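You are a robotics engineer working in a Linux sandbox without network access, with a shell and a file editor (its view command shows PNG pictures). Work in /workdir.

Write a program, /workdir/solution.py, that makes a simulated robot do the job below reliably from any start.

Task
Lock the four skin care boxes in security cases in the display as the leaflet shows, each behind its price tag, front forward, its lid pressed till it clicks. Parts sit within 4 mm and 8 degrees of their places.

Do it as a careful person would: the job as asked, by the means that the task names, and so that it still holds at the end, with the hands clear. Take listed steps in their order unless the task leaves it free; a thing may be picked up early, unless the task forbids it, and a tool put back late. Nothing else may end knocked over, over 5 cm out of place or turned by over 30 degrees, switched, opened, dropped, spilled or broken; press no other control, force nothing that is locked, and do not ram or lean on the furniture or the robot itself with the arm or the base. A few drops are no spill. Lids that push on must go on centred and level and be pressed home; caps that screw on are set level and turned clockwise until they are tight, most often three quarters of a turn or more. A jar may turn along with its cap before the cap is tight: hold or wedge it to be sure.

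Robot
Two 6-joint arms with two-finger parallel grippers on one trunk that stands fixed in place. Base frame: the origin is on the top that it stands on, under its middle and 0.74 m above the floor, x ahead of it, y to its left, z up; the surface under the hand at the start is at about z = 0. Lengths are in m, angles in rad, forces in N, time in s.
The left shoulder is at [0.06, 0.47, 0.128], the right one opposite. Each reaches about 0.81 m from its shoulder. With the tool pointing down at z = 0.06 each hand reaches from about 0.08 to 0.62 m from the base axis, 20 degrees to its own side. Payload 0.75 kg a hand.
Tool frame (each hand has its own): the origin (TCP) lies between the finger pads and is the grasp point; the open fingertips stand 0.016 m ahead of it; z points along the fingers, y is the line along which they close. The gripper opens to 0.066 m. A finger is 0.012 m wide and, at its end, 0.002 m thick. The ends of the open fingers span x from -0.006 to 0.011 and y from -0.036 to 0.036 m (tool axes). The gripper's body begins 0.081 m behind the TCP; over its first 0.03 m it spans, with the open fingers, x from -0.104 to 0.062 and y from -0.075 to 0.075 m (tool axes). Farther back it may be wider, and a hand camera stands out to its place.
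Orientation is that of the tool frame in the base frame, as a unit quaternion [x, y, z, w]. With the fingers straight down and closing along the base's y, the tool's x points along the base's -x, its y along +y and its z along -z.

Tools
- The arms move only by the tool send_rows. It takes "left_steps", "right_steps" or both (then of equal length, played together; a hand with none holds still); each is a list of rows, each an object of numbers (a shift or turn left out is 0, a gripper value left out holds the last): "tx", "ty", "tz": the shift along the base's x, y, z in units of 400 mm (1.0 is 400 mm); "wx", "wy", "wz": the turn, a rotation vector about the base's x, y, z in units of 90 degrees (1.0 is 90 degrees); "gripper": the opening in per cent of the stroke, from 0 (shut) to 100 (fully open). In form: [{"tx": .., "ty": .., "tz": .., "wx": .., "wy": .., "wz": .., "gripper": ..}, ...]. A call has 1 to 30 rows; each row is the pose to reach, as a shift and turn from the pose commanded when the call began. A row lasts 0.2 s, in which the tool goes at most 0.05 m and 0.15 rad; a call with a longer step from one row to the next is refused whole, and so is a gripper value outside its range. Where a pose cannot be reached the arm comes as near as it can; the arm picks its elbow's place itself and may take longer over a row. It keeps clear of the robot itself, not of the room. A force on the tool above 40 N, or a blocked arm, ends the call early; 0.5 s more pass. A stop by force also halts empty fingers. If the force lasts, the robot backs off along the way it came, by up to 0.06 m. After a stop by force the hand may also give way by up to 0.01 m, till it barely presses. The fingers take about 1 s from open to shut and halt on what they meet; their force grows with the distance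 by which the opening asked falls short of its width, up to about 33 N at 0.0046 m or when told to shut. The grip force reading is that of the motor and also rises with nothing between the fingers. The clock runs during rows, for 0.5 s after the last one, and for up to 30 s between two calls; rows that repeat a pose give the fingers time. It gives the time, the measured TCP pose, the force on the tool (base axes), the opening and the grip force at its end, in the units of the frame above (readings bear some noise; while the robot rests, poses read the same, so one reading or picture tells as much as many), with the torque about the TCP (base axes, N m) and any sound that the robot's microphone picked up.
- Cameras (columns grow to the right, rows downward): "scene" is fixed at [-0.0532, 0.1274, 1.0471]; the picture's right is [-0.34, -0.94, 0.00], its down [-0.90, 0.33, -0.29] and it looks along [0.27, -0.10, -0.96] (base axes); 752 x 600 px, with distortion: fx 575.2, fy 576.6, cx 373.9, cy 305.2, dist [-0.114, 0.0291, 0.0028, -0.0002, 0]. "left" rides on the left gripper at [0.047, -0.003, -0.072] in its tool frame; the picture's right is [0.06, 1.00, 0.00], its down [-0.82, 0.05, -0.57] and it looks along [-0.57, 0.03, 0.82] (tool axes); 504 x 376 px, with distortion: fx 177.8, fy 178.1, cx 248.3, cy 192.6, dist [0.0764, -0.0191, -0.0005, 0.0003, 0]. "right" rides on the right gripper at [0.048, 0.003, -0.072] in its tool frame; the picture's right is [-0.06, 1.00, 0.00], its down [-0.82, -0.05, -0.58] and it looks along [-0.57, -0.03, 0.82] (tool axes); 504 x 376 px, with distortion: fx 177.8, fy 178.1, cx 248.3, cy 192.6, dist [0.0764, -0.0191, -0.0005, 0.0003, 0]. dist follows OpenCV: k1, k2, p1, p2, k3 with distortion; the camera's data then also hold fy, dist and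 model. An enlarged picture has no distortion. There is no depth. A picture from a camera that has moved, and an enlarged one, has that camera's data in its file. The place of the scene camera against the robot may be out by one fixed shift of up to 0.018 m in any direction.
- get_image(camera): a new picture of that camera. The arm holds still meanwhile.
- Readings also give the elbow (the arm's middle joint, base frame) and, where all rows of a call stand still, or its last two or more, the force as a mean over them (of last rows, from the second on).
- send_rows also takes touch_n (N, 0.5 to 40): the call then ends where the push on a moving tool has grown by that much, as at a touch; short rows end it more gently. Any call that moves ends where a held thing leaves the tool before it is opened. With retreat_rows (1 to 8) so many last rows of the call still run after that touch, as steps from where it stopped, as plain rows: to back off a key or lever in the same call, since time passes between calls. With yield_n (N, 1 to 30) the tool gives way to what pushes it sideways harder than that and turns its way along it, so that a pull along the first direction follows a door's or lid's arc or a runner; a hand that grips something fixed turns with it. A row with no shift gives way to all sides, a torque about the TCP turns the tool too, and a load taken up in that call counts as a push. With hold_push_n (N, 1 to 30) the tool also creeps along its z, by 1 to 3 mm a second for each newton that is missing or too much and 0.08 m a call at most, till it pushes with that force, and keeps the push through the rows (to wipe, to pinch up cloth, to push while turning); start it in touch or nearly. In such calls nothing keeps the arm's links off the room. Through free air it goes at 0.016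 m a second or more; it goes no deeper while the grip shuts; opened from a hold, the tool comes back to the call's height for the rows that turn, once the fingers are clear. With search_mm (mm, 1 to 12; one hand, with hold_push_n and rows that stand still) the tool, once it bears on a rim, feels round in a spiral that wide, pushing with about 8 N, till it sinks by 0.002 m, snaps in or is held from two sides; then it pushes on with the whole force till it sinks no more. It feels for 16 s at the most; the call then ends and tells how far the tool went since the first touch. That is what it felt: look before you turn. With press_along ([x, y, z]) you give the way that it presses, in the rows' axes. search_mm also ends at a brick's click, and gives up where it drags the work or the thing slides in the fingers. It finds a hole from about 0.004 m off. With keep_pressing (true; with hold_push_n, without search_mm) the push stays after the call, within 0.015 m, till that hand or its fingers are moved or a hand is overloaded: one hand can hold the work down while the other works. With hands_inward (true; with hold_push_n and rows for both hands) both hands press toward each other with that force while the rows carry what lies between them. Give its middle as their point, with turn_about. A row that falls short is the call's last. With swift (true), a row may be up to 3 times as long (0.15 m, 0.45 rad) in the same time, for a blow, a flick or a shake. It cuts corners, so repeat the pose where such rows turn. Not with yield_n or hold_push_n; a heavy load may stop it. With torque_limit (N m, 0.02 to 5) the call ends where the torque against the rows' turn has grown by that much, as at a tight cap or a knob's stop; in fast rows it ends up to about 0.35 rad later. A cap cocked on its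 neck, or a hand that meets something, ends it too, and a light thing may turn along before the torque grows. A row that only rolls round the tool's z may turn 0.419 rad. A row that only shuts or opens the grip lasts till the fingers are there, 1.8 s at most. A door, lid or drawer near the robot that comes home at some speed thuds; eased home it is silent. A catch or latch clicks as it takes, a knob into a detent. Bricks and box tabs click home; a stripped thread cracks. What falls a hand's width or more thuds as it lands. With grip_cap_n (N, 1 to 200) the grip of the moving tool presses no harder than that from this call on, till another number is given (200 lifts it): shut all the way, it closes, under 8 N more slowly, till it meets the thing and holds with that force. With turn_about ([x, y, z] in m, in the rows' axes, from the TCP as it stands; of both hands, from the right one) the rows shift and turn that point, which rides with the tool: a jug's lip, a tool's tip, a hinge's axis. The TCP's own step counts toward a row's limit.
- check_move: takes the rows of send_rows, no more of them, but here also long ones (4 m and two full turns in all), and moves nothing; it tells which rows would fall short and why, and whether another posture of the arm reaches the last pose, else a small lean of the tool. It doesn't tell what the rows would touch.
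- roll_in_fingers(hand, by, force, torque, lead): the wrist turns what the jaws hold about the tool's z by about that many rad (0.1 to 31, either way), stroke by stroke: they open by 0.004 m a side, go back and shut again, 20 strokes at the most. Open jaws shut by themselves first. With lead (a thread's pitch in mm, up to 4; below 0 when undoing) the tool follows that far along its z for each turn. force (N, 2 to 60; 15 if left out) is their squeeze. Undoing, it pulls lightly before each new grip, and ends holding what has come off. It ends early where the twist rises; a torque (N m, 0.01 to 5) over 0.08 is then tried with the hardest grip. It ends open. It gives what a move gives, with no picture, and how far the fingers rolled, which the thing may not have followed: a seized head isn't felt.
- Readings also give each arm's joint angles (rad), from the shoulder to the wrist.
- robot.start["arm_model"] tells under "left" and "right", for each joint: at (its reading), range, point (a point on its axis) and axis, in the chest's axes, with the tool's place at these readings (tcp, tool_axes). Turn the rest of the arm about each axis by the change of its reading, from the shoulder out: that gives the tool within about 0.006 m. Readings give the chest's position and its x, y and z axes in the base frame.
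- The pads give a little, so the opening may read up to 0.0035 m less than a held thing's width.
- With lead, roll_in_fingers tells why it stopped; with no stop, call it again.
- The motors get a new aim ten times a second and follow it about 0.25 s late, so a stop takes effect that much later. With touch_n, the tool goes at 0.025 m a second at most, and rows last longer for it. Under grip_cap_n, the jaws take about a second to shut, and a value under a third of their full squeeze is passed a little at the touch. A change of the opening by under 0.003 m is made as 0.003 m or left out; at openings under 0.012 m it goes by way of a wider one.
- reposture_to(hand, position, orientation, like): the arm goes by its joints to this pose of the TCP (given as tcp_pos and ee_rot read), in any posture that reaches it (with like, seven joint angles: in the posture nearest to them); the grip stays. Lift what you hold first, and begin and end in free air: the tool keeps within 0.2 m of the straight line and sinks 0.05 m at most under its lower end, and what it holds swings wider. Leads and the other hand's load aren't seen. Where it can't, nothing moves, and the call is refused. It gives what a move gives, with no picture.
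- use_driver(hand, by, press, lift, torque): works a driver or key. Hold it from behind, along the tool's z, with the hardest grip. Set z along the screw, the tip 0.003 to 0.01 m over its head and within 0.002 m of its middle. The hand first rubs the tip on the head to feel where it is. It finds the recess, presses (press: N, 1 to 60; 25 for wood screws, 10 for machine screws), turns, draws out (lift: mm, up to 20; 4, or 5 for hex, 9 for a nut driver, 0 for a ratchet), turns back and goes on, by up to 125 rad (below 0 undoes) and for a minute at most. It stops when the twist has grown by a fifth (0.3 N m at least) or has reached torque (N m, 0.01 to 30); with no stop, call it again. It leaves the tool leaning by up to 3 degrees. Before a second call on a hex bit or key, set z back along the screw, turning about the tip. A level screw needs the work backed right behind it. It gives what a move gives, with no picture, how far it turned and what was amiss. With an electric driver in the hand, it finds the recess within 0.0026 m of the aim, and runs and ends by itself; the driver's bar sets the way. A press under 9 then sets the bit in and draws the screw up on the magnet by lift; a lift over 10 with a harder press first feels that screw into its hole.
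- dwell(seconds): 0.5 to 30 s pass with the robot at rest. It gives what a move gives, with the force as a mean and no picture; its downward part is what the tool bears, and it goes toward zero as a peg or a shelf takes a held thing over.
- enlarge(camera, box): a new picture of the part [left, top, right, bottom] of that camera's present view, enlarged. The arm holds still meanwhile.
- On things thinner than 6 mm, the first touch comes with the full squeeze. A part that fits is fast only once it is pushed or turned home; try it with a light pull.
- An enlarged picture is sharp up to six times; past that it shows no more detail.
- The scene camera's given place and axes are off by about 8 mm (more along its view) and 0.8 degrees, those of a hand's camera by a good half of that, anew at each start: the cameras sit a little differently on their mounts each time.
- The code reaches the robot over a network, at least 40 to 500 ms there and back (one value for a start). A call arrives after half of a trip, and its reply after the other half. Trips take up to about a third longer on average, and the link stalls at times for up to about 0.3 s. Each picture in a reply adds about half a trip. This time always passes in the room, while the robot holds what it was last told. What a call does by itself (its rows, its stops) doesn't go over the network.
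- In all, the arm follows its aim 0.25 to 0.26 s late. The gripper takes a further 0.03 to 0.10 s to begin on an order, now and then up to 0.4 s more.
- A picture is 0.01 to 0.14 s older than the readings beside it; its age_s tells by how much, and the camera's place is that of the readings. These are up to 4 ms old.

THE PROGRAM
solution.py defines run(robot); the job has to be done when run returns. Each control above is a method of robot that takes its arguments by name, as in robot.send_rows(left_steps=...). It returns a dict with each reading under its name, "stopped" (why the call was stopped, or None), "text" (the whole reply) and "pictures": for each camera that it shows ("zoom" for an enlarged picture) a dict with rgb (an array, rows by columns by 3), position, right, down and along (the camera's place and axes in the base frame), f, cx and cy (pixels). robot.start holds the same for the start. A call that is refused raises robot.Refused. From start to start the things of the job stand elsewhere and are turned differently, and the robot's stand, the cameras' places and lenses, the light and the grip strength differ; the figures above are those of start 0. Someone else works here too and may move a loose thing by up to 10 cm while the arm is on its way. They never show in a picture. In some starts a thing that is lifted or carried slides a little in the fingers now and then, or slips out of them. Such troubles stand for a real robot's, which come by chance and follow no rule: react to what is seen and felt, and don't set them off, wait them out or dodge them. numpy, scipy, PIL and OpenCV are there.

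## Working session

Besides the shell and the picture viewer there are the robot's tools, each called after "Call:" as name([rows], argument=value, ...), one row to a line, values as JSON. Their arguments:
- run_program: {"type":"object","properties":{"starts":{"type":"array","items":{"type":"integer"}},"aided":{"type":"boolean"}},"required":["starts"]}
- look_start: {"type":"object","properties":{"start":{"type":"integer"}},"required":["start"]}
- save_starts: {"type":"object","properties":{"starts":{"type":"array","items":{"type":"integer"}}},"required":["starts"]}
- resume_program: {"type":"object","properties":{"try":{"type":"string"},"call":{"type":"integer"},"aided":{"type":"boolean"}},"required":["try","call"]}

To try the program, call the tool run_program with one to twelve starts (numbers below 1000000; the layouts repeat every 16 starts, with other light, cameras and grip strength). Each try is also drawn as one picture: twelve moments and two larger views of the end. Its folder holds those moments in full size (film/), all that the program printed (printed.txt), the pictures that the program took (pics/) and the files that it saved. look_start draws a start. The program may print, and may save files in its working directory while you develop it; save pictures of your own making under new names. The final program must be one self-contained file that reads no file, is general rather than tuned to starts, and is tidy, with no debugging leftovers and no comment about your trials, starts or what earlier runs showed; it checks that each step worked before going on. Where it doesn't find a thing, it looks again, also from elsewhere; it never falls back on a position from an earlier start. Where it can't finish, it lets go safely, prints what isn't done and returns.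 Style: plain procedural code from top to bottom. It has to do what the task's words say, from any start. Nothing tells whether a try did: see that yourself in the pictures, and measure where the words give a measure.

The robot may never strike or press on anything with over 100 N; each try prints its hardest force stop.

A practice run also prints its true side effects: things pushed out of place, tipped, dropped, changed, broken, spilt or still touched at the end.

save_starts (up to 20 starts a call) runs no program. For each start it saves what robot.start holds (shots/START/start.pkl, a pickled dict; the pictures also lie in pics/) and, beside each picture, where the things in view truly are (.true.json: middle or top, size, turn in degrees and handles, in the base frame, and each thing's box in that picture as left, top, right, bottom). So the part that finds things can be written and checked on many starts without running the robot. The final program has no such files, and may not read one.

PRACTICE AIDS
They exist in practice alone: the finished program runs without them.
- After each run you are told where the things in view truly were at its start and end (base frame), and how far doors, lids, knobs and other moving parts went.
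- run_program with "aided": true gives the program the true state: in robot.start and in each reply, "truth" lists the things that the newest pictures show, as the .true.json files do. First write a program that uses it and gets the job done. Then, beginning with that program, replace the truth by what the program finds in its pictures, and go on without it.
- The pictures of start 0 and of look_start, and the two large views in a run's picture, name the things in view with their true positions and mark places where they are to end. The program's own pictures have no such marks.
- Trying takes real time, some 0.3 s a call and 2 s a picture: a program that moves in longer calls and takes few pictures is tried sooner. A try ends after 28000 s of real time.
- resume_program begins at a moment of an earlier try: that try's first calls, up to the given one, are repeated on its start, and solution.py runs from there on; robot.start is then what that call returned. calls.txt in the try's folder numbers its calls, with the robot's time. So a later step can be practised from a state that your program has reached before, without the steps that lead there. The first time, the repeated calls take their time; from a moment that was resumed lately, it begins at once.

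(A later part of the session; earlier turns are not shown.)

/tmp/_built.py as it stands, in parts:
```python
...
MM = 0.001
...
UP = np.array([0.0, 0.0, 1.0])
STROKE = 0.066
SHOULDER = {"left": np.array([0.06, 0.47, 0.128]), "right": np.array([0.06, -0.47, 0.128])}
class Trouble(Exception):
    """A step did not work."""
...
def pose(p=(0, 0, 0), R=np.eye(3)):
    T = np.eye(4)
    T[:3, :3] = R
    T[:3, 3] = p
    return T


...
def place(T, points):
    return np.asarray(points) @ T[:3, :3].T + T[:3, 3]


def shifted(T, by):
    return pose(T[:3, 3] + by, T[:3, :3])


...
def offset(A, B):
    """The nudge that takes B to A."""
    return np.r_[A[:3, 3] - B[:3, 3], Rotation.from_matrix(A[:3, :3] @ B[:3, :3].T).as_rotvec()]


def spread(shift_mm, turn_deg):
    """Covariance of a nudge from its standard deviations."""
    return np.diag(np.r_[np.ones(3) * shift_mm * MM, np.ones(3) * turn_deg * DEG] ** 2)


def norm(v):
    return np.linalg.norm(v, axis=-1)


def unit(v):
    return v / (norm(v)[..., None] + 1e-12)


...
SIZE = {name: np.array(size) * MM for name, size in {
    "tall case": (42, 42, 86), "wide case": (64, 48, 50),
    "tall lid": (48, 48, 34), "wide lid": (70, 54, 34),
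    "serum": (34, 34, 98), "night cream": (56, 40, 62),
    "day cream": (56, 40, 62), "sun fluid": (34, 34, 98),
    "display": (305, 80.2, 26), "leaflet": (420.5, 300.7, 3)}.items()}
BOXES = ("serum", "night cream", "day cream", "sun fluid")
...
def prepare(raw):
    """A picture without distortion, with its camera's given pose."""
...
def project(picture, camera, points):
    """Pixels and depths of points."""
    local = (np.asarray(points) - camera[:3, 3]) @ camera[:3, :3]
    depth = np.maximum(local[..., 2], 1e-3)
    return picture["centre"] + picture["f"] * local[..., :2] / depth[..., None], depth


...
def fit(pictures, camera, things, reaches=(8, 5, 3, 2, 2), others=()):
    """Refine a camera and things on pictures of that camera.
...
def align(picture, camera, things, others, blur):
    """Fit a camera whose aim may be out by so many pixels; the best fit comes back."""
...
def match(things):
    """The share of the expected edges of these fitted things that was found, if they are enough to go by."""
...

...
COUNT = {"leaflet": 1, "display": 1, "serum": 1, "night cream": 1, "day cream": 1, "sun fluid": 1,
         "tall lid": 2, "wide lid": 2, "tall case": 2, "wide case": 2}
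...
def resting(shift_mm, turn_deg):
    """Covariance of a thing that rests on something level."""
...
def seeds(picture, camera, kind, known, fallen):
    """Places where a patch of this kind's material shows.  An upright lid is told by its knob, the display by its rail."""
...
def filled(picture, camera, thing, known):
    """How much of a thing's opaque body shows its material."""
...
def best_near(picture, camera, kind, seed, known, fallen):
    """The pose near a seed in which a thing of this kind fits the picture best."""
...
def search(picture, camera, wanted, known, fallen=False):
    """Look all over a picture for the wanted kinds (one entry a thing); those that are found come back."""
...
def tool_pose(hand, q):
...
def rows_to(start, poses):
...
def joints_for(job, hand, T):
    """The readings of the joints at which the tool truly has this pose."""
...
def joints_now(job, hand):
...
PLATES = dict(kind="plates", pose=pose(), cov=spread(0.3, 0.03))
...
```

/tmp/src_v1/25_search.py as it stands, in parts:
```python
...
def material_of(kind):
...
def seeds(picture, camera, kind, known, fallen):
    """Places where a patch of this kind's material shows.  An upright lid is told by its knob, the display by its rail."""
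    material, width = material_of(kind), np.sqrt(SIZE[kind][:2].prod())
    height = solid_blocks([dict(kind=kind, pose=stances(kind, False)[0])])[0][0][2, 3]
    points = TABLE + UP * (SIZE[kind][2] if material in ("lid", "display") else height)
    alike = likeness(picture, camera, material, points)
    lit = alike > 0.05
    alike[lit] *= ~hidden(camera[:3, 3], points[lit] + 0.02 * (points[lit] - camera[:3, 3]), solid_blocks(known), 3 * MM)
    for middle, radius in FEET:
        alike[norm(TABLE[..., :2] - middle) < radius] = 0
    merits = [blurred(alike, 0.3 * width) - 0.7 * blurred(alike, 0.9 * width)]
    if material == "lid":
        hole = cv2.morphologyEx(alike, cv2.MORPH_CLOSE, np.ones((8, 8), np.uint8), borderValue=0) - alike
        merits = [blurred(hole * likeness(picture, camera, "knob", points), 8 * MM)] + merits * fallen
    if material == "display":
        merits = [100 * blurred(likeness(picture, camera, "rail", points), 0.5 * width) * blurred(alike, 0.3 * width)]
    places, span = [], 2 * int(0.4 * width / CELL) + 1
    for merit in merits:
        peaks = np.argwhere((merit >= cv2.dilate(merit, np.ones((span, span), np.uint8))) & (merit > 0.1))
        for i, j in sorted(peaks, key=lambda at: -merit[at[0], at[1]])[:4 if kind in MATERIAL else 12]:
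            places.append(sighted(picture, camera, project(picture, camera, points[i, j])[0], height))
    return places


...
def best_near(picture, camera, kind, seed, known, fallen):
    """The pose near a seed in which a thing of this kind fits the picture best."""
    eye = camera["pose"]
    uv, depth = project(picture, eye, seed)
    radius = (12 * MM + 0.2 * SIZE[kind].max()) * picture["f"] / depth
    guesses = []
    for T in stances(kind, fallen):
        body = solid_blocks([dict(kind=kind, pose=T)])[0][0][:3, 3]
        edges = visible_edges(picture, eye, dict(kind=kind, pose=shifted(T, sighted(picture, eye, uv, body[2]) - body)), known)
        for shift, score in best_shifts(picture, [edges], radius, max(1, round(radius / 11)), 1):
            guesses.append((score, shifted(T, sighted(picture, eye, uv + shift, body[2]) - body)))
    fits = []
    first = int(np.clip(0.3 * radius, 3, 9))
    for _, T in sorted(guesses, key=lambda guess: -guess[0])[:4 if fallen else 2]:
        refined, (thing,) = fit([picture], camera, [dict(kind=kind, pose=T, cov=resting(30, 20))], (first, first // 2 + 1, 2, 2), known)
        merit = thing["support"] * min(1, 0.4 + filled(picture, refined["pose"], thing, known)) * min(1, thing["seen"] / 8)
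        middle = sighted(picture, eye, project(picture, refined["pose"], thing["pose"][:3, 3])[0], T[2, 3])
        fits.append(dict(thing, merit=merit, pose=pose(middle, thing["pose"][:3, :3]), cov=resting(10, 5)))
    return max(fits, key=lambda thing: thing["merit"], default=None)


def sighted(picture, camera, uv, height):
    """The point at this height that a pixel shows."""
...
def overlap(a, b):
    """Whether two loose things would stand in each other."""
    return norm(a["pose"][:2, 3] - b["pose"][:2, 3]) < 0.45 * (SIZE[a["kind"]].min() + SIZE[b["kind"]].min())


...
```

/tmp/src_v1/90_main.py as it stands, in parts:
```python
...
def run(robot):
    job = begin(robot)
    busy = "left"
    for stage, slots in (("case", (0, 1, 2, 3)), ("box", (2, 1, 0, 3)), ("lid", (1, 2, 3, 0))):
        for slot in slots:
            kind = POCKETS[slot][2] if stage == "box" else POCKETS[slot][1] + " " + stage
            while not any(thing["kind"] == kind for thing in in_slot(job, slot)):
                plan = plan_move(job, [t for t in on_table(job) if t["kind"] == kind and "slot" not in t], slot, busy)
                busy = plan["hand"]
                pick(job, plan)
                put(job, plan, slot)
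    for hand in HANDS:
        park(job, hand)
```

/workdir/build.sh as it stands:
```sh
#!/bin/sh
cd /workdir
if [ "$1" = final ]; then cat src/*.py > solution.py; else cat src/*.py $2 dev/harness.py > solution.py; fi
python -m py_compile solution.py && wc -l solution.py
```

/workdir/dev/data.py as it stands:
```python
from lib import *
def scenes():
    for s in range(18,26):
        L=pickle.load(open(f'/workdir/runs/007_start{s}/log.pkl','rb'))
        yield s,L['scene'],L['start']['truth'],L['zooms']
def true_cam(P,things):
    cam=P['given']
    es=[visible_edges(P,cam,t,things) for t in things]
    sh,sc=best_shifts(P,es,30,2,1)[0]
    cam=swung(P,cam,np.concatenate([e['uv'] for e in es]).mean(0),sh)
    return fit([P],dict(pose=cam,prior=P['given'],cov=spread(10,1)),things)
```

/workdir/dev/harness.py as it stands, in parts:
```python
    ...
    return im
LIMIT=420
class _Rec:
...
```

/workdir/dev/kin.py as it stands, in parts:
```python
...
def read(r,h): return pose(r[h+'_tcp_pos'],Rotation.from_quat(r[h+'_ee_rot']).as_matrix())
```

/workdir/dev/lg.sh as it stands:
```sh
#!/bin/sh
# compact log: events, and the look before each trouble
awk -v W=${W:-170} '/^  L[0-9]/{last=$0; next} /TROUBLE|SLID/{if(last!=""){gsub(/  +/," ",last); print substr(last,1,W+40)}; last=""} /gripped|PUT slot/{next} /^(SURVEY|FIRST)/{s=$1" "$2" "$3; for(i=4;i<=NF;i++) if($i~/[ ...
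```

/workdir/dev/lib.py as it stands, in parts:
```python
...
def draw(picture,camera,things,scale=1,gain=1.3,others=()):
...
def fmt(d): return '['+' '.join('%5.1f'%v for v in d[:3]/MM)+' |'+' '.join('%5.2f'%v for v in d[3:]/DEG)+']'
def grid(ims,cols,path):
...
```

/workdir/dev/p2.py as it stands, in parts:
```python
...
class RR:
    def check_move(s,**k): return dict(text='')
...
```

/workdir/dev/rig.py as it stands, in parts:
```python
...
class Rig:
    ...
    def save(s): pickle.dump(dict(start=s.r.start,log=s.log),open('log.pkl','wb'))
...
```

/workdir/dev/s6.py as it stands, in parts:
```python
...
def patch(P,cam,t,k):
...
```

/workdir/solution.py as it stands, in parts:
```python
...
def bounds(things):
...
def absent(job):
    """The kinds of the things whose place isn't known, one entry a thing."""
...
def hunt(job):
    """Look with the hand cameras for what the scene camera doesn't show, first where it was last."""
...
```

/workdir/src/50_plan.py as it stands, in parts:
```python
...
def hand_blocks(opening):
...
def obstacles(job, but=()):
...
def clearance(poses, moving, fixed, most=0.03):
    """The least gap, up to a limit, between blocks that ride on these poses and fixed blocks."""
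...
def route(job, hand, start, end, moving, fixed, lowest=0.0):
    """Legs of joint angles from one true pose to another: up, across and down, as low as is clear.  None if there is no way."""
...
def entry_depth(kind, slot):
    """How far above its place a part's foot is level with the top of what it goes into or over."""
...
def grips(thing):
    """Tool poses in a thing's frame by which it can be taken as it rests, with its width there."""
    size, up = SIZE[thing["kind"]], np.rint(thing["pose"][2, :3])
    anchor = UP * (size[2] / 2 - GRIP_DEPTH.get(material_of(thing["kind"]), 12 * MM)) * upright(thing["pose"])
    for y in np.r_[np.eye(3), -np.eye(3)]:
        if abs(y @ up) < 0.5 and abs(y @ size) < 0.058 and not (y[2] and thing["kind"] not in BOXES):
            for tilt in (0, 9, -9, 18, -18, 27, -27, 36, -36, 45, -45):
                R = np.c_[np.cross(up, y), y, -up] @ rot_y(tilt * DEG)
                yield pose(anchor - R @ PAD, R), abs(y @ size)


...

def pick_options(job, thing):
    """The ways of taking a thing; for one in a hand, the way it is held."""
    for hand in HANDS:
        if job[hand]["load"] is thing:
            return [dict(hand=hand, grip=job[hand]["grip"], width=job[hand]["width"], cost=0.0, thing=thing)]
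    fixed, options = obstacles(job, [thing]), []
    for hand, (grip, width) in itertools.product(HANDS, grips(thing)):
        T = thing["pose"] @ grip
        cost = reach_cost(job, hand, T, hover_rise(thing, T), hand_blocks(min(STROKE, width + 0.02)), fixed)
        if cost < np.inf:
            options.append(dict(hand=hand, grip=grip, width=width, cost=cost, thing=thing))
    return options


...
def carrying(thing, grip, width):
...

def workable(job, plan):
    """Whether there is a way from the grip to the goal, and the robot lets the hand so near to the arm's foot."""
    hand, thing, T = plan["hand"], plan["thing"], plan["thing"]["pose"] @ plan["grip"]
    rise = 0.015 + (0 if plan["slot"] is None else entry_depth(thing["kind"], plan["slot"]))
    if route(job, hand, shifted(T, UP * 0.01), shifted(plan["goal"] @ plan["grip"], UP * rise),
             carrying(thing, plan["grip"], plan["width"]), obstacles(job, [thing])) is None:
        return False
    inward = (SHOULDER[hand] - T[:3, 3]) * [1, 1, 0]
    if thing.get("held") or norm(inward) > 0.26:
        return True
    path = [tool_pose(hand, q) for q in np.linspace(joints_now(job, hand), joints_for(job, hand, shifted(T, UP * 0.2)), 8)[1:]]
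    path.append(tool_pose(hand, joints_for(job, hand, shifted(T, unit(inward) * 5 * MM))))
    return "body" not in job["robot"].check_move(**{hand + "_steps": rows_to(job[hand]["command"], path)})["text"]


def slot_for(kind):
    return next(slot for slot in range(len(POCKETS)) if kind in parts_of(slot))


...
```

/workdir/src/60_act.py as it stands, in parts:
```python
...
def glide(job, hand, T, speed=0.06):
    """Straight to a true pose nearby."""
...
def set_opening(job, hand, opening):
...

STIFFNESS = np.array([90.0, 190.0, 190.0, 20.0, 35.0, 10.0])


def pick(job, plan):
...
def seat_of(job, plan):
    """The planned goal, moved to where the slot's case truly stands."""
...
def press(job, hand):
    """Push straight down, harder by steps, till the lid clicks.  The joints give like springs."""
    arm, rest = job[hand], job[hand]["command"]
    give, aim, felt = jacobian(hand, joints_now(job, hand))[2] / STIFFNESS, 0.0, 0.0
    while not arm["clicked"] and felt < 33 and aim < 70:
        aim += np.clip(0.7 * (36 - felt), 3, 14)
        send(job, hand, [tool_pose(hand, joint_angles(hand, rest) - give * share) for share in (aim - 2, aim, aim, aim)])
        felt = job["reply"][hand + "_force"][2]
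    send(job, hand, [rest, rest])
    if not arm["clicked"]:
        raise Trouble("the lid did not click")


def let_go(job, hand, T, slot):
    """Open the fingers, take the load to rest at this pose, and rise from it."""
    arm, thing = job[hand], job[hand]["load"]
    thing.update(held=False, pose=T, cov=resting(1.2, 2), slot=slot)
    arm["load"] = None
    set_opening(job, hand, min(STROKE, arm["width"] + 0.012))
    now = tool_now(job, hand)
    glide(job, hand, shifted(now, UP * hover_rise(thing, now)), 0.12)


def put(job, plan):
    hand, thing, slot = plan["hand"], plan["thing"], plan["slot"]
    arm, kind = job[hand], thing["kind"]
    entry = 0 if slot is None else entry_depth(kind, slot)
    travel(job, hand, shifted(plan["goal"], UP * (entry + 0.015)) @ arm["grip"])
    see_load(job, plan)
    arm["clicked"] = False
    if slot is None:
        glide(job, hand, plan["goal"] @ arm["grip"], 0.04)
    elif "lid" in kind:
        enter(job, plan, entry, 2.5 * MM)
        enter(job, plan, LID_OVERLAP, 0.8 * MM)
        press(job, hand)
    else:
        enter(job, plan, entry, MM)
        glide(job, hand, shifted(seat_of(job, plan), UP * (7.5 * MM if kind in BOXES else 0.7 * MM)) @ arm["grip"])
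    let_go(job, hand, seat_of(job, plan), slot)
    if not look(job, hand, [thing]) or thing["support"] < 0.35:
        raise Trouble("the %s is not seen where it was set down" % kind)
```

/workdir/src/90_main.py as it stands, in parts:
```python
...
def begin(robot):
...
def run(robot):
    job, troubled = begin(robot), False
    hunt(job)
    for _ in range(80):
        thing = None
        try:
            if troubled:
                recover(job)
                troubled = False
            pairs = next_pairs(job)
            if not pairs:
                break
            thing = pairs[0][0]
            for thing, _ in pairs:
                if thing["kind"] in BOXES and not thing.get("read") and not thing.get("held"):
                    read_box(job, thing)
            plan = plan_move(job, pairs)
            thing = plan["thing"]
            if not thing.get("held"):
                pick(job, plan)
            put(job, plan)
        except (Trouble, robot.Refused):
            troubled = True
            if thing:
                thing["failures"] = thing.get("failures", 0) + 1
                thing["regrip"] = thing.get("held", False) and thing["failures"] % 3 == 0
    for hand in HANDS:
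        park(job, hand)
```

View /workdir/runs/014_start34/pics/004_scene.png

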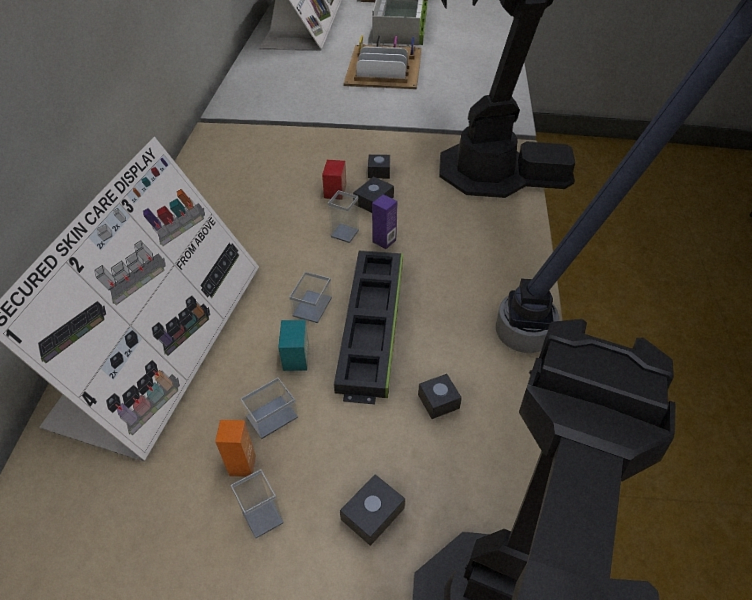

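```bash
cd /workdir && cat dev/s4.py && cat runs/014_start34/pics/004_scene.json | head -c 900; ls runs/014_start34 | head -40; ls shots; head -c 600 runs/014_start34/log.txt
```

```text
import sys; sys.path.insert(0,'/workdir/dev')
import lib
from data import *
lib.DEBUG=len(sys.argv)>1
ALL=[k for k,n in COUNT.items() for _ in range(n)]
ims=[]
def items():
    for s,raw,truth,zooms in scenes(): yield s,raw,truth
    for s in range(16):
        S=pickle.load(open(f'shots/{s}/start.pkl','rb')); yield s,S['pictures']['scene'],None
for s,raw,truth in items():
    if len(sys.argv)>1 and str(s) not in sys.argv[1:]: continue
    if truth is None:
        truth=json.load(open(f'shots/{s}/pics/000_scene.true.json')); truth=truth if isinstance(truth,list) else truth['things']
    P=prepare(raw); t0=time.time(); f=search(P,dict(pose=P['given'],cov=spread(12,0.8)),ALL,[]); dt=time.time()-t0
    tt=true_things(truth); msg=[]
    for t in f:
        if t['kind'] in('leaflet','display'): msg.append('%s %.2f'%(t['kind'][:4],t['merit'])); continue
        c=[u for u in tt if u['kind']==t['kind'] and norm(u['pose'][:2,3]-t['pose'][:2,3])<0.05]
        if not c: msg.append('FALSE %s %s %.2f'%(t['kind'],t['pose'][:2,3],t['merit'])); continue
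        per=90 if SIZE[t['kind']][0]==SIZE[t['kind']][1] else 180
        dy=(offset(t['pose'],c[0]['pose'])[5]/DEG+per/2)%per-per/2
        msg.append(('%.2f'%t['merit'])+('' if abs(dy)<5 else '(%s YAW %.0f)'%(t['kind'],dy))); tt=[u for u in tt if u is not c[0]]
    print(s,'%.1fs'%dt,' '.join(msg),'MISSED',[u['kind'] for u in tt])
    ims.append(draw(P,P['given'],f,1))
grid(ims[:6],3,'view/f1.png')
{"position": [0.1862, 0.6937, 0.7796], "right": [-0.9929, -0.1188, 0.0], "down": [-0.0882, 0.7374, -0.6697], "along": [0.0796, -0.6649, -0.7427], "f": 603.2, "cx": 373.9, "cy": 305.2, "fy": 604.7, "dist": [-0.114, 0.0291, 0.0028, -0.0002, 0], "model": "radial", "age_s": 0.06}calls.txt
film
film.png
log.txt
looks
moves.pkl
pics
printed.txt
solution.py
state_022.pkl
state_042.pkl
state_059.pkl
state_078.pkl
state_089.pkl
state_102.pkl
state_113.pkl
state_124.pkl
state_135.pkl
state_146.pkl
state_157.pkl
state_173.pkl
state_194.pkl
state_205.pkl
state_216.pkl
state_227.pkl
state_238.pkl
state_249.pkl
state_260.pkl
state_289.pkl
state_311.pkl
state_330.pkl
state_350.pkl
state_412.pkl
state_end.pkl
survey_363.pkl
survey_397.pkl
survey_416.pkl
0
1
10
11
12
13
14
15
2
3
4
5
6
7
8
9
FIRST d(265,10,13) nc(384,-353,31) dc(380,98,31) sf(420,301,49) wl(224,352,17) tl(142,160,17) tl(298,-434,17) tc(373,375,43) wc(395,216,25) wc(373,-16,25) tc(344,-217,43) ['serum', 'wide lid']
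  L001 #9 t=0 l ok 0.2s arm[  0.6  -4.7  -0.6 |-0.06 -2.12 -2.26] d:0.90/51 dc:0.79/35 sf:1.00/25 tc:0.82/53 wc:0.78/61 wc:0.88/74
  L002 #9 t=0 r ok 0.2s arm[  2.1  -4.3  -0.2 |-1.11  1.04  1.54] d:0.75/195 nc:0.93/30 dc:0.97/33 tl:0.95/45 wc:0.72/41 wc:0.88/49 tc:0.94/42
VISIT #9 [0.14 0.15 0.  ]
  L003 #12 t=19 l ok 0.1s arm[ -2.6  -4.6  -2.6 | 0.01 -1.11  0.12] d:0.68/156 wl:0.95/37 tl:1.00/43
  FOUN
```

```bash
cd /workdir && cat dev/s9.py dev/s10.py dev/data.py dev/fake.py dev/p1.py
```

```text
import sys; sys.path.insert(0,'/workdir/dev')
from fake import *
ims=[]
for s in range(18,26):
    L=pickle.load(open(f'runs/007_start{s}/log.pkl','rb')); R=Replay(L); job=new_job(R); t0=time.time()
    first_survey(job); tt=true_things(L['start']['truth']); D=[]
    for t in job['things']:
        c=[u for u in tt if u['kind']==t['kind'] and norm(u['pose'][:2,3]-t['pose'][:2,3])<0.05]
        if c: D.append(min((offset(t['pose']@S,c[0]['pose']) for S in (symmetries(t['kind']) if not t.get('read') else [pose()])),key=lambda d:abs(d[5])))
    print(s,'%.1fs'%(time.time()-t0),R.n,len(job['things']),len(D),'mean',fmt(np.mean(D,0)),'max',fmt(np.abs(D).max(0)),sum(t.get('read',0) for t in job['things']),'min sup %.2f'%min(t['support'] for t in job['things']),[t['pose'][:2,3] for t in job['things'] if t['kind']=='display'])
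    for h in HANDS:
        P=prepare(L['start']['pictures'][h]); ok=calibrate_mount(job,h,P); P=mask_fingers(job,h,P); t0=time.time()
        T0=tool_now(job,h); r=look(job,h,picture=P); print('   ',h,ok,r,'%.1fs'%(time.time()-t0),fmt(offset(tool_now(job,h),T0)),' '.join('%.2f/%.0f'%(t['support'],t['seen']) for t in job['things'] if t['seen']))
        ims.append(draw(P,job[h]['eye']['pose'],job['things']))
grid(ims,4,'view/f1.png')
import sys; sys.path.insert(0,'/workdir/dev')
from fake import *
ims=[]
for s,h,x0 in((21,'left',0),(21,'right',170),(22,'left',0),(25,'right',230)):
    L=pickle.load(open(f'runs/007_start{s}/log.pkl','rb')); R=Replay(L); job=new_job(R); first_survey(job)
    P=prepare(L['start']['pictures'][h]); ok=calibrate_mount(job,h,P); P=mask_fingers(job,h,P); look(job,h,picture=P)
    d=[t for t in job['things'] if t['kind']=='display'][0]
    print(d['pose'],inverse(d['pose'])@job[h]['eye']['pose'][:,3])
    ims.append(draw(P,job[h]['eye']['pose'],job['things'],3.5,1.6)[40:400,int(x0*3.5):int((x0+270)*3.5)])
grid(ims,2,'view/f1.png')
from lib import *
def scenes():
    for s in range(18,26):
        L=pickle.load(open(f'/workdir/runs/007_start{s}/log.pkl','rb'))
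        yield s,L['scene'],L['start']['truth'],L['zooms']
def true_cam(P,things):
    cam=P['given']
    es=[visible_edges(P,cam,t,things) for t in things]
    sh,sc=best_shifts(P,es,30,2,1)[0]
    cam=swung(P,cam,np.concatenate([e['uv'] for e in es]).mean(0),sh)
    return fit([P],dict(pose=cam,prior=P['given'],cov=spread(10,1)),things)
from lib import *
class Replay:
    def __init__(s,L): s.L=L; s.start=L['start']; s.n=0
    def get_image(s,camera): return dict(pictures=dict(scene=s.L['scene']))
    def enlarge(s,camera,box):
        P=prepare(s.L['scene']); c=(np.array(box[:2])+box[2:])/2; s.n+=1
        z=min(s.L['zooms'],key=lambda z:norm(project(P,P['given'],np.array(z['position'])+np.array(z['along'])+np.array(z['right'])*(376-z['cx'])/z['f']+np.array(z['down'])*(300-z['cy'])/z['f'])[0]-c))
        return dict(pictures=dict(zoom=z))
def new_job(robot):
    job=dict(robot=robot,reply=robot.start)
    for h in HANDS: job[h]=dict(errors=np.zeros(26),doubt=np.diag(ERROR_SIZE**2),looked_at=np.zeros(6),load=None)
    return job
import sys; sys.path.insert(0,'/workdir/dev')
from fake import *
class R: start={}
DISP={0:(.215,.01),1:(.215,.01),10:(.215,.01)}
def layout(s):
    d=json.load(open(f'/workdir/shots/{s}/pics/000_scene.true.json'))['things']
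    job=new_job(R); job['things']=true_things(d)
    try: f=pickle.load(open(f'/tmp/big{s}.pkl','rb'))
    except Exception:
        P=prepare(pickle.load(open(f'/workdir/shots/{s}/start.pkl','rb'))['pictures']['scene']); c,_=true_cam(P,job['things'])
        f=search(P,c,['leaflet','display'],[]); pickle.dump(f,open(f'/tmp/big{s}.pkl','wb'))
    job['things']+=f
    for h in HANDS: job[h]['doubt']*=0.01
    return job
from data import true_cam
if __name__=='__main__':
  for s in range(16):
    job=layout(s); t0=time.time(); out=[]
    for stage in('case','box','lid'):
        for slot in ((1,0,2,3) if stage=='case' else (1,2,0,3)):
            kind=POCKETS[slot][2] if stage=='box' else POCKETS[slot][1]+' '+stage
            pl=[dict(p,thing=t) for t in job['things'] if t['kind']==kind and 'slot' not in t for p in direct_plans(job,t,slot)[:1]]
            c=[t for t in job['things'] if t['kind']==kind and 'slot' not in t]
            if not c: out.append('missing'); continue
            if not pl:
                t=c[0]; out.append('NONE(%d)'%len(pick_options(job,t))); t.update(pose=goal_pose(job,kind,slot),slot=slot); continue
            p=min(pl,key=lambda p:p['cost']); t=p['thing']; h=p['hand']
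            r=route(job,h,shifted(t['pose']@p['grip'],UP*0.01),shifted(p['goal']@p['grip'],UP*(entry_depth(kind,slot)+0.02)),hand_blocks(p['width'])+[(inverse(p['grip']),SIZE[kind])],obstacles(job,[t]))
            out.append('%s%+03.0f/%.1f%s'%(h[0],np.degrees(np.arcsin(p['grip'][2,0])),p['cost'],'' if r else '!R')); t.update(pose=p['goal'],slot=slot)
        out.append('|')
    print('%2d'%s,display_of(job)['pose'][:2,3].round(2),' '.join(out),'%.0fs'%(time.time()-t0))
```

```bash
cd /workdir && cat >> dev/lib.py <<'EOF'
from PIL import Image
def load_pic(path):
    j=json.load(open(path.replace('.png','.json'))); j['rgb']=np.array(Image.open(path).convert('RGB')); return j
EOF
cat > dev/s11.py <<'EOF'
import sys; sys.path.insert(0,'/workdir/dev')
from lib import *
P=prepare(load_pic('runs/014_start34/pics/004_scene.png'))
given=dict(pose=P['given'],cov=spread(12,0.8))
camera,plates=align(P,given,[PLATES],[],45); print(match(plates),fmt(offset(camera['pose'],given['pose'])))
f=search(P,camera,['leaflet','display'],[])
for k in('serum','wide lid'):
    for s in seeds(P,camera['pose'],k,f,False):
        t=best_near(P,camera,k,s,f,False)
        print(k,s,t and ('%.2f sup %.2f seen %.0f fill %.2f'%(t['merit'],t['support'],t['seen'],filled(P,camera['pose'],t,f)),t['pose'][:3,3]))
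print(P['table'],P['rgb'][220,385],P['rgb'][202,385],P['rgb'][215,378],P['rgb'][220,385]/P['table'])
c=P['rgb'][215,378]/P['table']; print(c/c.mean())
EOF
python dev/s11.py; python dev/lg.sh 2>/dev/null; python - <<'EOF'
from PIL import Image
im=Image.open('/workdir/runs/014_start34/pics/004_scene.png').crop((300,140,440,280)).resize((840,840),Image.BICUBIC); im.save('/workdir/view/f1.png')
EOF
```

```text
0.7753772094421578 [ -1.8   1.5   5.1 |-0.84 -0.07 -0.57]
serum [ 0.268 -0.26   0.049] ('0.61 sup 0.61 seen 27 fill 0.77', array([ 0.267, -0.245,  0.049]))
wide lid [0.225 0.348 0.015] ('1.00 sup 1.00 seen 50 fill 0.92', array([0.224, 0.353, 0.017]))
wide lid [ 0.299 -0.464  0.015] ('0.55 sup 0.55 seen 27 fill 0.66', array([ 0.297, -0.437,  0.017]))
wide lid [ 0.299 -0.357  0.015] ('0.76 sup 0.76 seen 29 fill 0.66', array([ 0.298, -0.331,  0.017]))
wide lid [0.143 0.147 0.015] ('0.45 sup 0.45 seen 42 fill 0.73', array([0.142, 0.162, 0.017]))
wide lid [0.397 0.257 0.015] ('0.08 sup 0.17 seen 44 fill 0.10', array([0.396, 0.228, 0.017]))
wide lid [0.368 0.012 0.015] ('0.14 sup 0.33 seen 36 fill 0.02', array([ 0.37 , -0.003,  0.017]))
[125.009 114.398  98.973] [40.847 27.31  58.166] [ 78.395  61.394 118.514] [39.647 27.05  55.23 ] [0.327 0.239 0.588]
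[0.856 0.638 1.506]
```

View /workdir/view/f1.png

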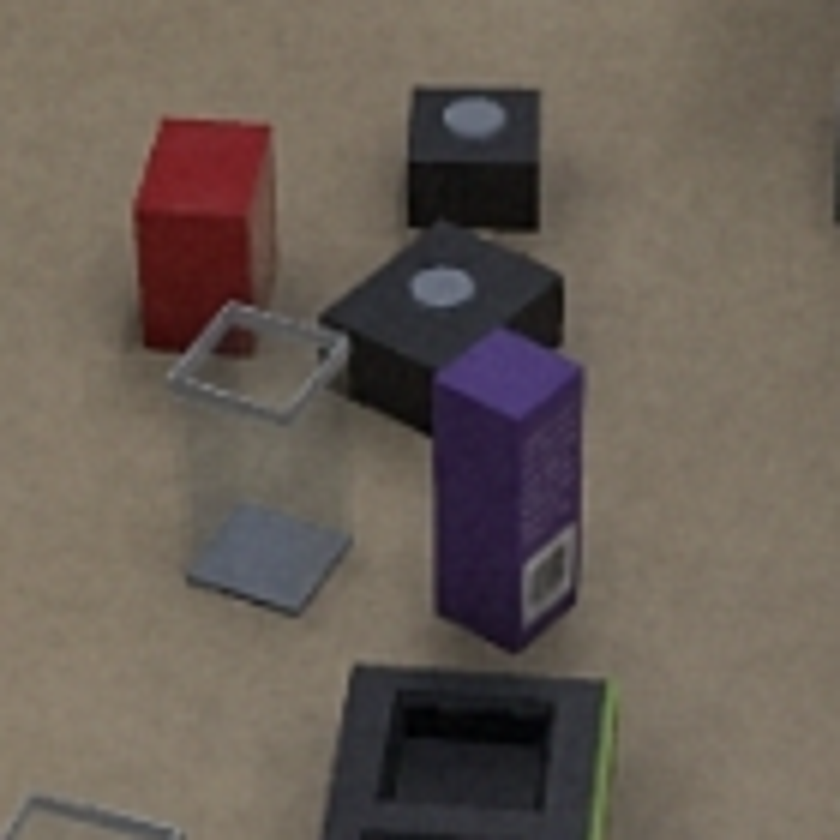

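```bash
cd /workdir && ls runs/014_start34/pics | head -14 && cat > dev/s11.py <<'EOF'
import sys; sys.path.insert(0,'/workdir/dev')
from lib import *
D='runs/014_start34/pics/'
P=prepare(load_pic(D+'004_scene.png'))
given=dict(pose=P['given'],cov=spread(12,0.8))
camera,plates=align(P,given,[PLATES],[],45)
things=search(P,camera,[k for k in COUNT for _ in range(COUNT[k])],[])
for t in things: print(t['kind'],'%.2f'%t['merit'],t['pose'][:3,3],'%.0f'%np.degrees(np.arctan2(t['pose'][1,0],t['pose'][0,0])))
a=draw(P,camera['pose'],things,6)[840:1680,1800:2640]
start=[dict(t,cov=resting(10,5)) for t in things]
cam,(_,*th)=fit([P],dict(given,pose=camera['pose'],prior=given['pose']),[PLATES]+start,(5,3,2,2))
print([(t['kind'],round(t['support'],2)) for t in th])
b=draw(P,cam['pose'],th,6)[840:1680,1800:2640]
grid([a,b],2,'view/f1.png')
EOF
python dev/s11.py; python - <<'EOF'
import pickle
S=pickle.load(open('/workdir/runs/014_start34/looks/001.pkl','rb'))
print([ (t['name'],t['centre'],t['yaw']) for t in (S[4] or [])][:14])
EOF
```

```text
000_left.json
000_left.png
000_right.json
000_right.png
000_scene.json
000_scene.png
004_scene.json
004_scene.png
005_zoom.json
005_zoom.png
006_zoom.json
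006_zoom.png
007_zoom.json
007_zoom.png
leaflet 1.00 [0.6   0.097 0.135] -100
display 0.90 [0.265 0.011 0.013] -90
serum 0.61 [ 0.267 -0.245  0.049] 58
night cream 0.93 [ 0.384 -0.355  0.031] 89
day cream 0.79 [0.379 0.101 0.031] 98
sun fluid 0.93 [0.418 0.304 0.049] 5
wide lid 1.00 [0.224 0.353 0.017] 55
tall lid 1.00 [0.142 0.162 0.017] 29
tall lid 0.97 [ 0.298 -0.437  0.017] 4
tall case 0.97 [0.371 0.376 0.043] 38
wide case 0.96 [0.394 0.217 0.025] 42
wide case 0.86 [ 0.373 -0.016  0.025] 77
tall case 0.77 [ 0.344 -0.218  0.043] 69
[('leaflet', np.float64(0.98)), ('display', np.float64(0.9)), ('serum', np.float64(0.6)), ('night cream', np.float64(0.93)), ('day cream', np.float64(0.79)), ('sun fluid', np.float64(0.92)), ('wide lid', np.float64(1.0)), ('tall lid', np.float64(1.0)), ('tall lid', np.float64(0.97)), ('tall case', np.float64(0.97)), ('wide case', np.float64(0.97)), ('wide case', np.float64(0.86)), ('tall case', np.float64(0.73))]
[('tall security case', [0.372, 0.374, 0.043], -52.0), ('serum box', [0.262, -0.201, 0.049], 58.0), ('wide security case', [0.394, 0.216, 0.025], 42.0), ('night cream box', [0.383, -0.353, 0.031], -91.0), ('wide security case', [0.372, -0.015, 0.025], -104.0), ('day cream box', [0.379, 0.098, 0.031], -82.0), ('tall security case', [0.343, -0.216, 0.043], -109.0), ('sun fluid box', [0.419, 0.301, 0.049], -85.0), ('tall lock lid', [0.142, 0.16, 0.017], 119.0), ('wide lock lid', [0.224, 0.351, 0.017], -125.0), ('wide lock lid', [0.297, -0.328, 0.017], -121.0), ('tall lock lid', [0.297, -0.433, 0.017], -86.0), ('shelf divider', [0.335, -0.85, 0.037], -90.0), ('shelf divider', [0.335, -0.892, 0.037], -90.0)]
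```

View /workdir/view/f1.png

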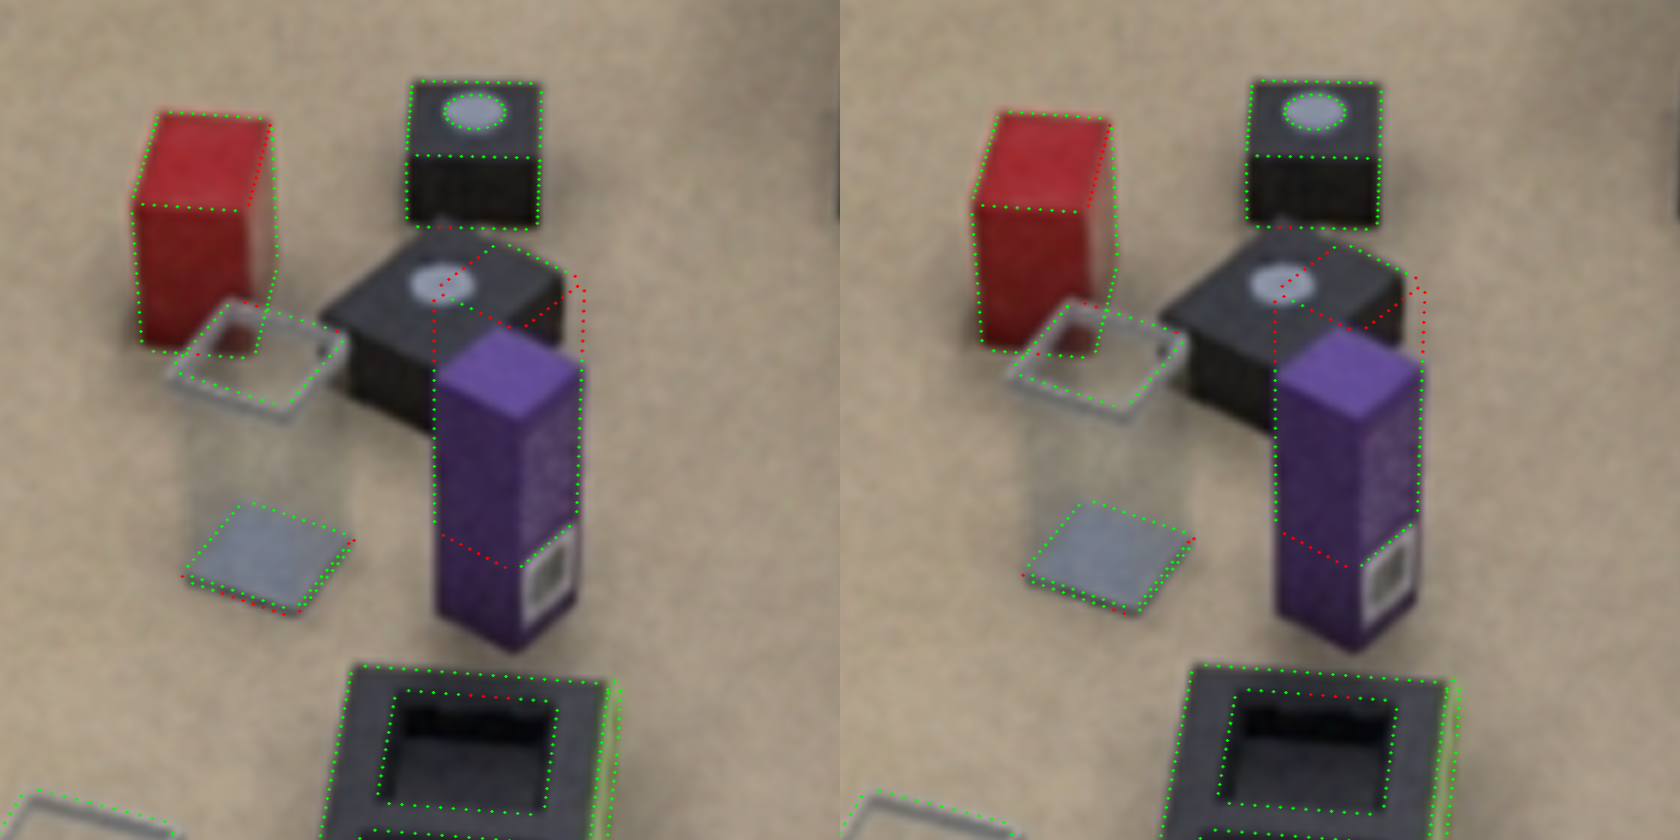

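```bash
cd /workdir && cp -r src /tmp/src_v2 && python - <<'EOF'
import re
def sub(path,a,b):
    s=open(path).read(); assert s.count(a)==1,(path,a,s.count(a)); open(path,'w').write(s.replace(a,b))
# seeds: centre of the colour patch for boxes
sub('src/25_search.py','''            places.append(sighted(picture, camera, project(picture, camera, points[i, j])[0], height))
''','''            patch = alike * (norm(points - points[i, j]) < 1.2 * SIZE[kind].max())
            point = np.tensordot(patch, points) / patch.sum() if kind in BOXES else points[i, j]
            places.append(sighted(picture, camera, project(picture, camera, point)[0], height))
''')
sub('src/25_search.py','radius = (12 * MM + 0.2 * SIZE[kind].max())','radius = (12 * MM + 0.22 * SIZE[kind].max())')
# foot check in the pick options
sub('src/50_plan.py','''def pick_options(job, thing):''','''def let_near(job, hand, T):
    """Whether the robot lets a hand come to a pose; close to the arm's foot it has a say of its own."""
    foot = SHOULDER[hand] * [1, 1, 0]
    if clearance([T], hand_blocks(STROKE), [(pose(foot), (0.2, 0.2, 0.3))]) > 0.02:
        return True
    path = [tool_pose(hand, q) for q in np.linspace(joints_now(job, hand), joints_for(job, hand, shifted(T, UP * 0.2)), 8)[1:]]
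    path.append(tool_pose(hand, joints_for(job, hand, shifted(T, unit(foot - T[:3, 3] * [1, 1, 0]) * 5 * MM))))
    return "body" not in job["robot"].check_move(**{hand + "_steps": rows_to(job[hand]["command"], path)})["text"]


def pick_options(job, thing):''')
sub('src/50_plan.py','''        if cost < np.inf:
            options.append(''','''        if cost < np.inf and let_near(job, hand, T):
            options.append(''')
s=open('src/50_plan.py').read()
a=s.index('def workable'); b=s.index('def slot_for')
s=s[:a]+'''def workable(job, plan):
    """Whether there is a way from the grip to the goal."""
    thing, grip = plan["thing"], plan["grip"]
    rise = 0.015 + (0 if plan["slot"] is None else entry_depth(thing["kind"], plan["slot"]))
    return route(job, plan["hand"], shifted(thing["pose"] @ grip, UP * 0.01), shifted(plan["goal"] @ grip, UP * rise),
                 carrying(thing, grip, plan["width"]), obstacles(job, [thing])) is not None


'''+s[b:]
open('src/50_plan.py','w').write(s)
sub('src/50_plan.py','GRIP_DEPTH.get(material_of(thing["kind"]), 12 * MM)','GRIP_DEPTH.get(material_of(thing["kind"]), 10 * MM)')
# release
sub('src/60_act.py','''    arm, thing = job[hand], job[hand]["load"]
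    thing.update(held=False, pose=T, cov=resting(1.2, 2), slot=slot)
    arm["load"] = None
    set_opening(job, hand, min(STROKE, arm["width"] + 0.012))
    now''','''    arm, thing = job[hand], job[hand]["load"]
    opening = min(STROKE, arm["width"] + 0.012)
    if set_opening(job, hand, opening) < opening - 5 * MM:
        raise Trouble("the fingers are hemmed in")
    thing.update(held=False, pose=T, cov=resting(1.2, 2), slot=slot)
    arm["load"] = None
    now''')
sub('src/60_act.py','''        glide(job, hand, shifted(seat_of(job, plan), UP * (7.5 * MM if kind in BOXES else 0.7 * MM)) @ arm["grip"])
''','''        seat = seat_of(job, plan)
        rim = seat[2, 3] - SIZE[kind][2] / 2 + entry
        tips = place(seat @ arm["grip"], FINGERTIPS)[:, 2].min()
        glide(job, hand, shifted(seat, UP * max(0.7 * MM, rim + 5 * MM - tips)) @ arm["grip"])
''')
sub('src/60_act.py','''STIFFNESS = np.array([90.0, 190.0, 190.0, 20.0, 35.0, 10.0])
''','''STIFFNESS = np.array([90.0, 190.0, 190.0, 20.0, 35.0, 10.0])
FINGERTIPS = np.array([(-6, 0, 17), (11, 0, 17)]) * MM
''')
sub('src/60_act.py','felt < 33 and aim < 70','felt < 36 and aim < 70')
sub('src/60_act.py','np.clip(0.7 * (36 - felt), 3, 14)','np.clip(0.45 * (35 - felt), 2.5, 14)')
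EOF
python dev/s11.py | head -16; python dev/s4.py 2>&1 | cut -c1-200
```

```text
leaflet 1.00 [0.6   0.097 0.135] -100
display 0.90 [0.265 0.011 0.013] -90
serum 1.00 [ 0.263 -0.203  0.049] 57
night cream 0.93 [ 0.384 -0.355  0.031] 89
day cream 0.79 [0.379 0.101 0.031] 98
sun fluid 0.93 [0.418 0.304 0.049] 5
wide lid 1.00 [0.224 0.353 0.017] 55
tall lid 1.00 [0.142 0.162 0.017] 29
tall lid 0.97 [ 0.298 -0.437  0.017] 4
wide lid 0.91 [ 0.298 -0.331  0.017] 59
tall case 0.97 [0.371 0.376 0.043] 38
wide case 0.96 [0.394 0.217 0.025] 42
wide case 0.86 [ 0.373 -0.016  0.025] 77
tall case 0.77 [ 0.344 -0.218  0.043] 69
[('leaflet', np.float64(0.85)), ('display', np.float64(0.9)), ('serum', np.float64(1.0)), ('night cream', np.float64(0.93)), ('day cream', np.float64(0.79)), ('sun fluid', np.float64(0.93)), ('wide lid', np.float64(1.0)), ('tall lid', np.float64(1.0)), ('tall lid', np.float64(1.0)), ('wide lid', np.float64(0.89)), ('tall case', np.float64(0.97)), ('wide case', np.float64(0.97)), ('wide case', np.float64(0.87)), ('tall case', np.float64(0.75))]
18 2.3s leaf 1.00 disp 0.87 1.00 1.00 1.00 1.00 1.00 1.00 1.00 1.00 0.98 0.98 0.95 0.93 MISSED []
19 2.6s leaf 1.00 disp 0.70 0.97 1.00 1.00 1.00 1.00 1.00 1.00 1.00 0.96 0.96 0.92 0.90 MISSED []
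20 2.4s leaf 1.00 disp 0.82 0.91 0.94 1.00 0.94 1.00 1.00 1.00 0.96 0.94 0.91 0.90 0.77 MISSED []
21 2.5s leaf 1.00 disp 0.78 1.00 0.98 0.99 1.00 1.00 1.00 1.00 1.00 0.95 0.89 0.89 0.86 MISSED []
22 2.6s leaf 0.99 disp 0.87 0.99 1.00 0.98 1.00 1.00 1.00 1.00 1.00 0.97 0.97 0.94 0.87 MISSED []
23 2.8s leaf 1.00 disp 0.72 0.89 0.98 0.97 1.00 1.00 1.00 1.00 1.00 0.97 0.97 0.96 0.85 MISSED []
24 3.1s leaf 1.00 disp 0.71 0.93 1.00 0.89 1.00 1.00 1.00 1.00 1.00 0.92 0.91 0.91 0.80 MISSED []
25 2.8s leaf 1.00 disp 0.80 0.97 1.00 1.00 1.00 1.00 1.00 1.00 1.00 0.96 0.92 0.89 0.79 MISSED []
0 2.9s leaf 0.86 disp 0.82 1.00 1.00 0.81 1.00 1.00 1.00 1.00 0.99 0.99 0.87 0.79 MISSED ['night cream']
1 3.1s leaf 0.91 disp 0.82 0.89 1.00 1.00 1.00 1.00 1.00 0.98 0.98 0.93 0.89 0.80 MISSED ['wide lid']
2 3.3s leaf 0.93 disp 0.71 0.97 0.67 0.53 1.00 0.88 0.69 0.68 0.96 0.68 0.56 MISSED ['wide case', 'night cream']
3 3.0s leaf 0.83 disp 0.73 1.00 0.68 1.00 0.88 1.00 1.00 1.00 1.00 0.97 0.96 0.91 0.88 MISSED []
4 2.7s leaf 0.78 disp 0.69 0.97 0.92 1.00 1.00 1.00 1.00 0.94 0.93 0.83 MISSED ['tall case', 'night cream', 'sun fluid']
5 2.9s leaf 0.68 disp 0.75 1.00 1.00 1.00 1.00 1.00 1.00 0.98 0.96 0.94 MISSED ['night cream', 'tall case', 'tall lid']
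6 2.6s leaf 0.92 disp 0.82 1.00 0.62 0.95 1.00 1.00 1.00 0.64 0.97 0.73 0.64 MISSED ['tall case']
7 3.2s leaf 0.79 disp 0.67 0.80 0.73 1.00 0.59 1.00 1.00 1.00 0.71 0.99 0.98 0.94 0.62 MISSED []
8 3.2s leaf 0.83 disp 0.77 0.76 1.00 1.00 1.00 1.00 0.86 0.86 0.74 0.56 0.52 MISSED ['sun fluid', 'tall lid']
9 3.0s leaf 0.76 disp 0.71 0.83 1.00 1.00 1.00 1.00 1.00 1.00 0.98 0.88 0.78 0.66 0.54 MISSED []
10 2.7s leaf 0.83 disp 0.73 0.95 0.74 1.00 0.93 1.00 1.00 1.00 1.00 0.99 0.90 0.89 0.84 MISSED []
11 3.3s leaf 0.74 disp 0.84 0.86 1.00 0.97 1.00 1.00 1.00 1.00 1.00 1.00 0.99 0.94 0.91 MISSED []
12 2.5s leaf 0.85 disp 0.68 0.98 FALSE day cream [0.334 0.044] 0.93 0.80 1.00 1.00 0.96 0.99 0.99 0.93 MISSED ['night cream', 'day cream', 'tall case', 'tall lid']
13 2.8s leaf 0.88 disp 0.74 1.00 1.00 0.97 1.00 1.00 0.82 0.96 0.89 0.73 0.69 MISSED ['sun fluid', 'wide lid']
14 2.2s leaf 0.96 disp 0.94 0.84 0.86 1.00 0.80 1.00 1.00 1.00 0.83 1.00 0.95 0.94 0.89 MISSED []
15 2.4s leaf 0.82 disp 0.68 0.99 0.95 0.92 1.00 1.00 0.86 0.68 0.63 0.51 MISSED ['tall case', 'sun fluid']
```

```bash
cd /workdir && python - <<'EOF'
def sub(path,a,b):
    s=open(path).read(); assert s.count(a)==1,(path,a,s.count(a)); open(path,'w').write(s.replace(a,b))
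sub('src/25_search.py','''    """Whether two loose things would stand in each other."""
    return norm(a["pose"][:2, 3] - b["pose"][:2, 3]) < 0.45 * (SIZE[a["kind"]].min() + SIZE[b["kind"]].min())''',
'''    """Whether two things would stand in each other."""
    return clearance([pose()], bounds([a]), bounds([b])) < -6 * MM''')
sub('src/90_main.py','''    job, troubled = begin(robot), False
    hunt(job)
''','''    job = begin(robot)
    troubled = bool(absent(job))
''')
EOF
sed -i 's/^LIMIT=420/LIMIT=330/' dev/harness.py; ./build.sh && python -c "import ast;ast.parse(open('solution.py').read())"
```

```text
1708 solution.py
```

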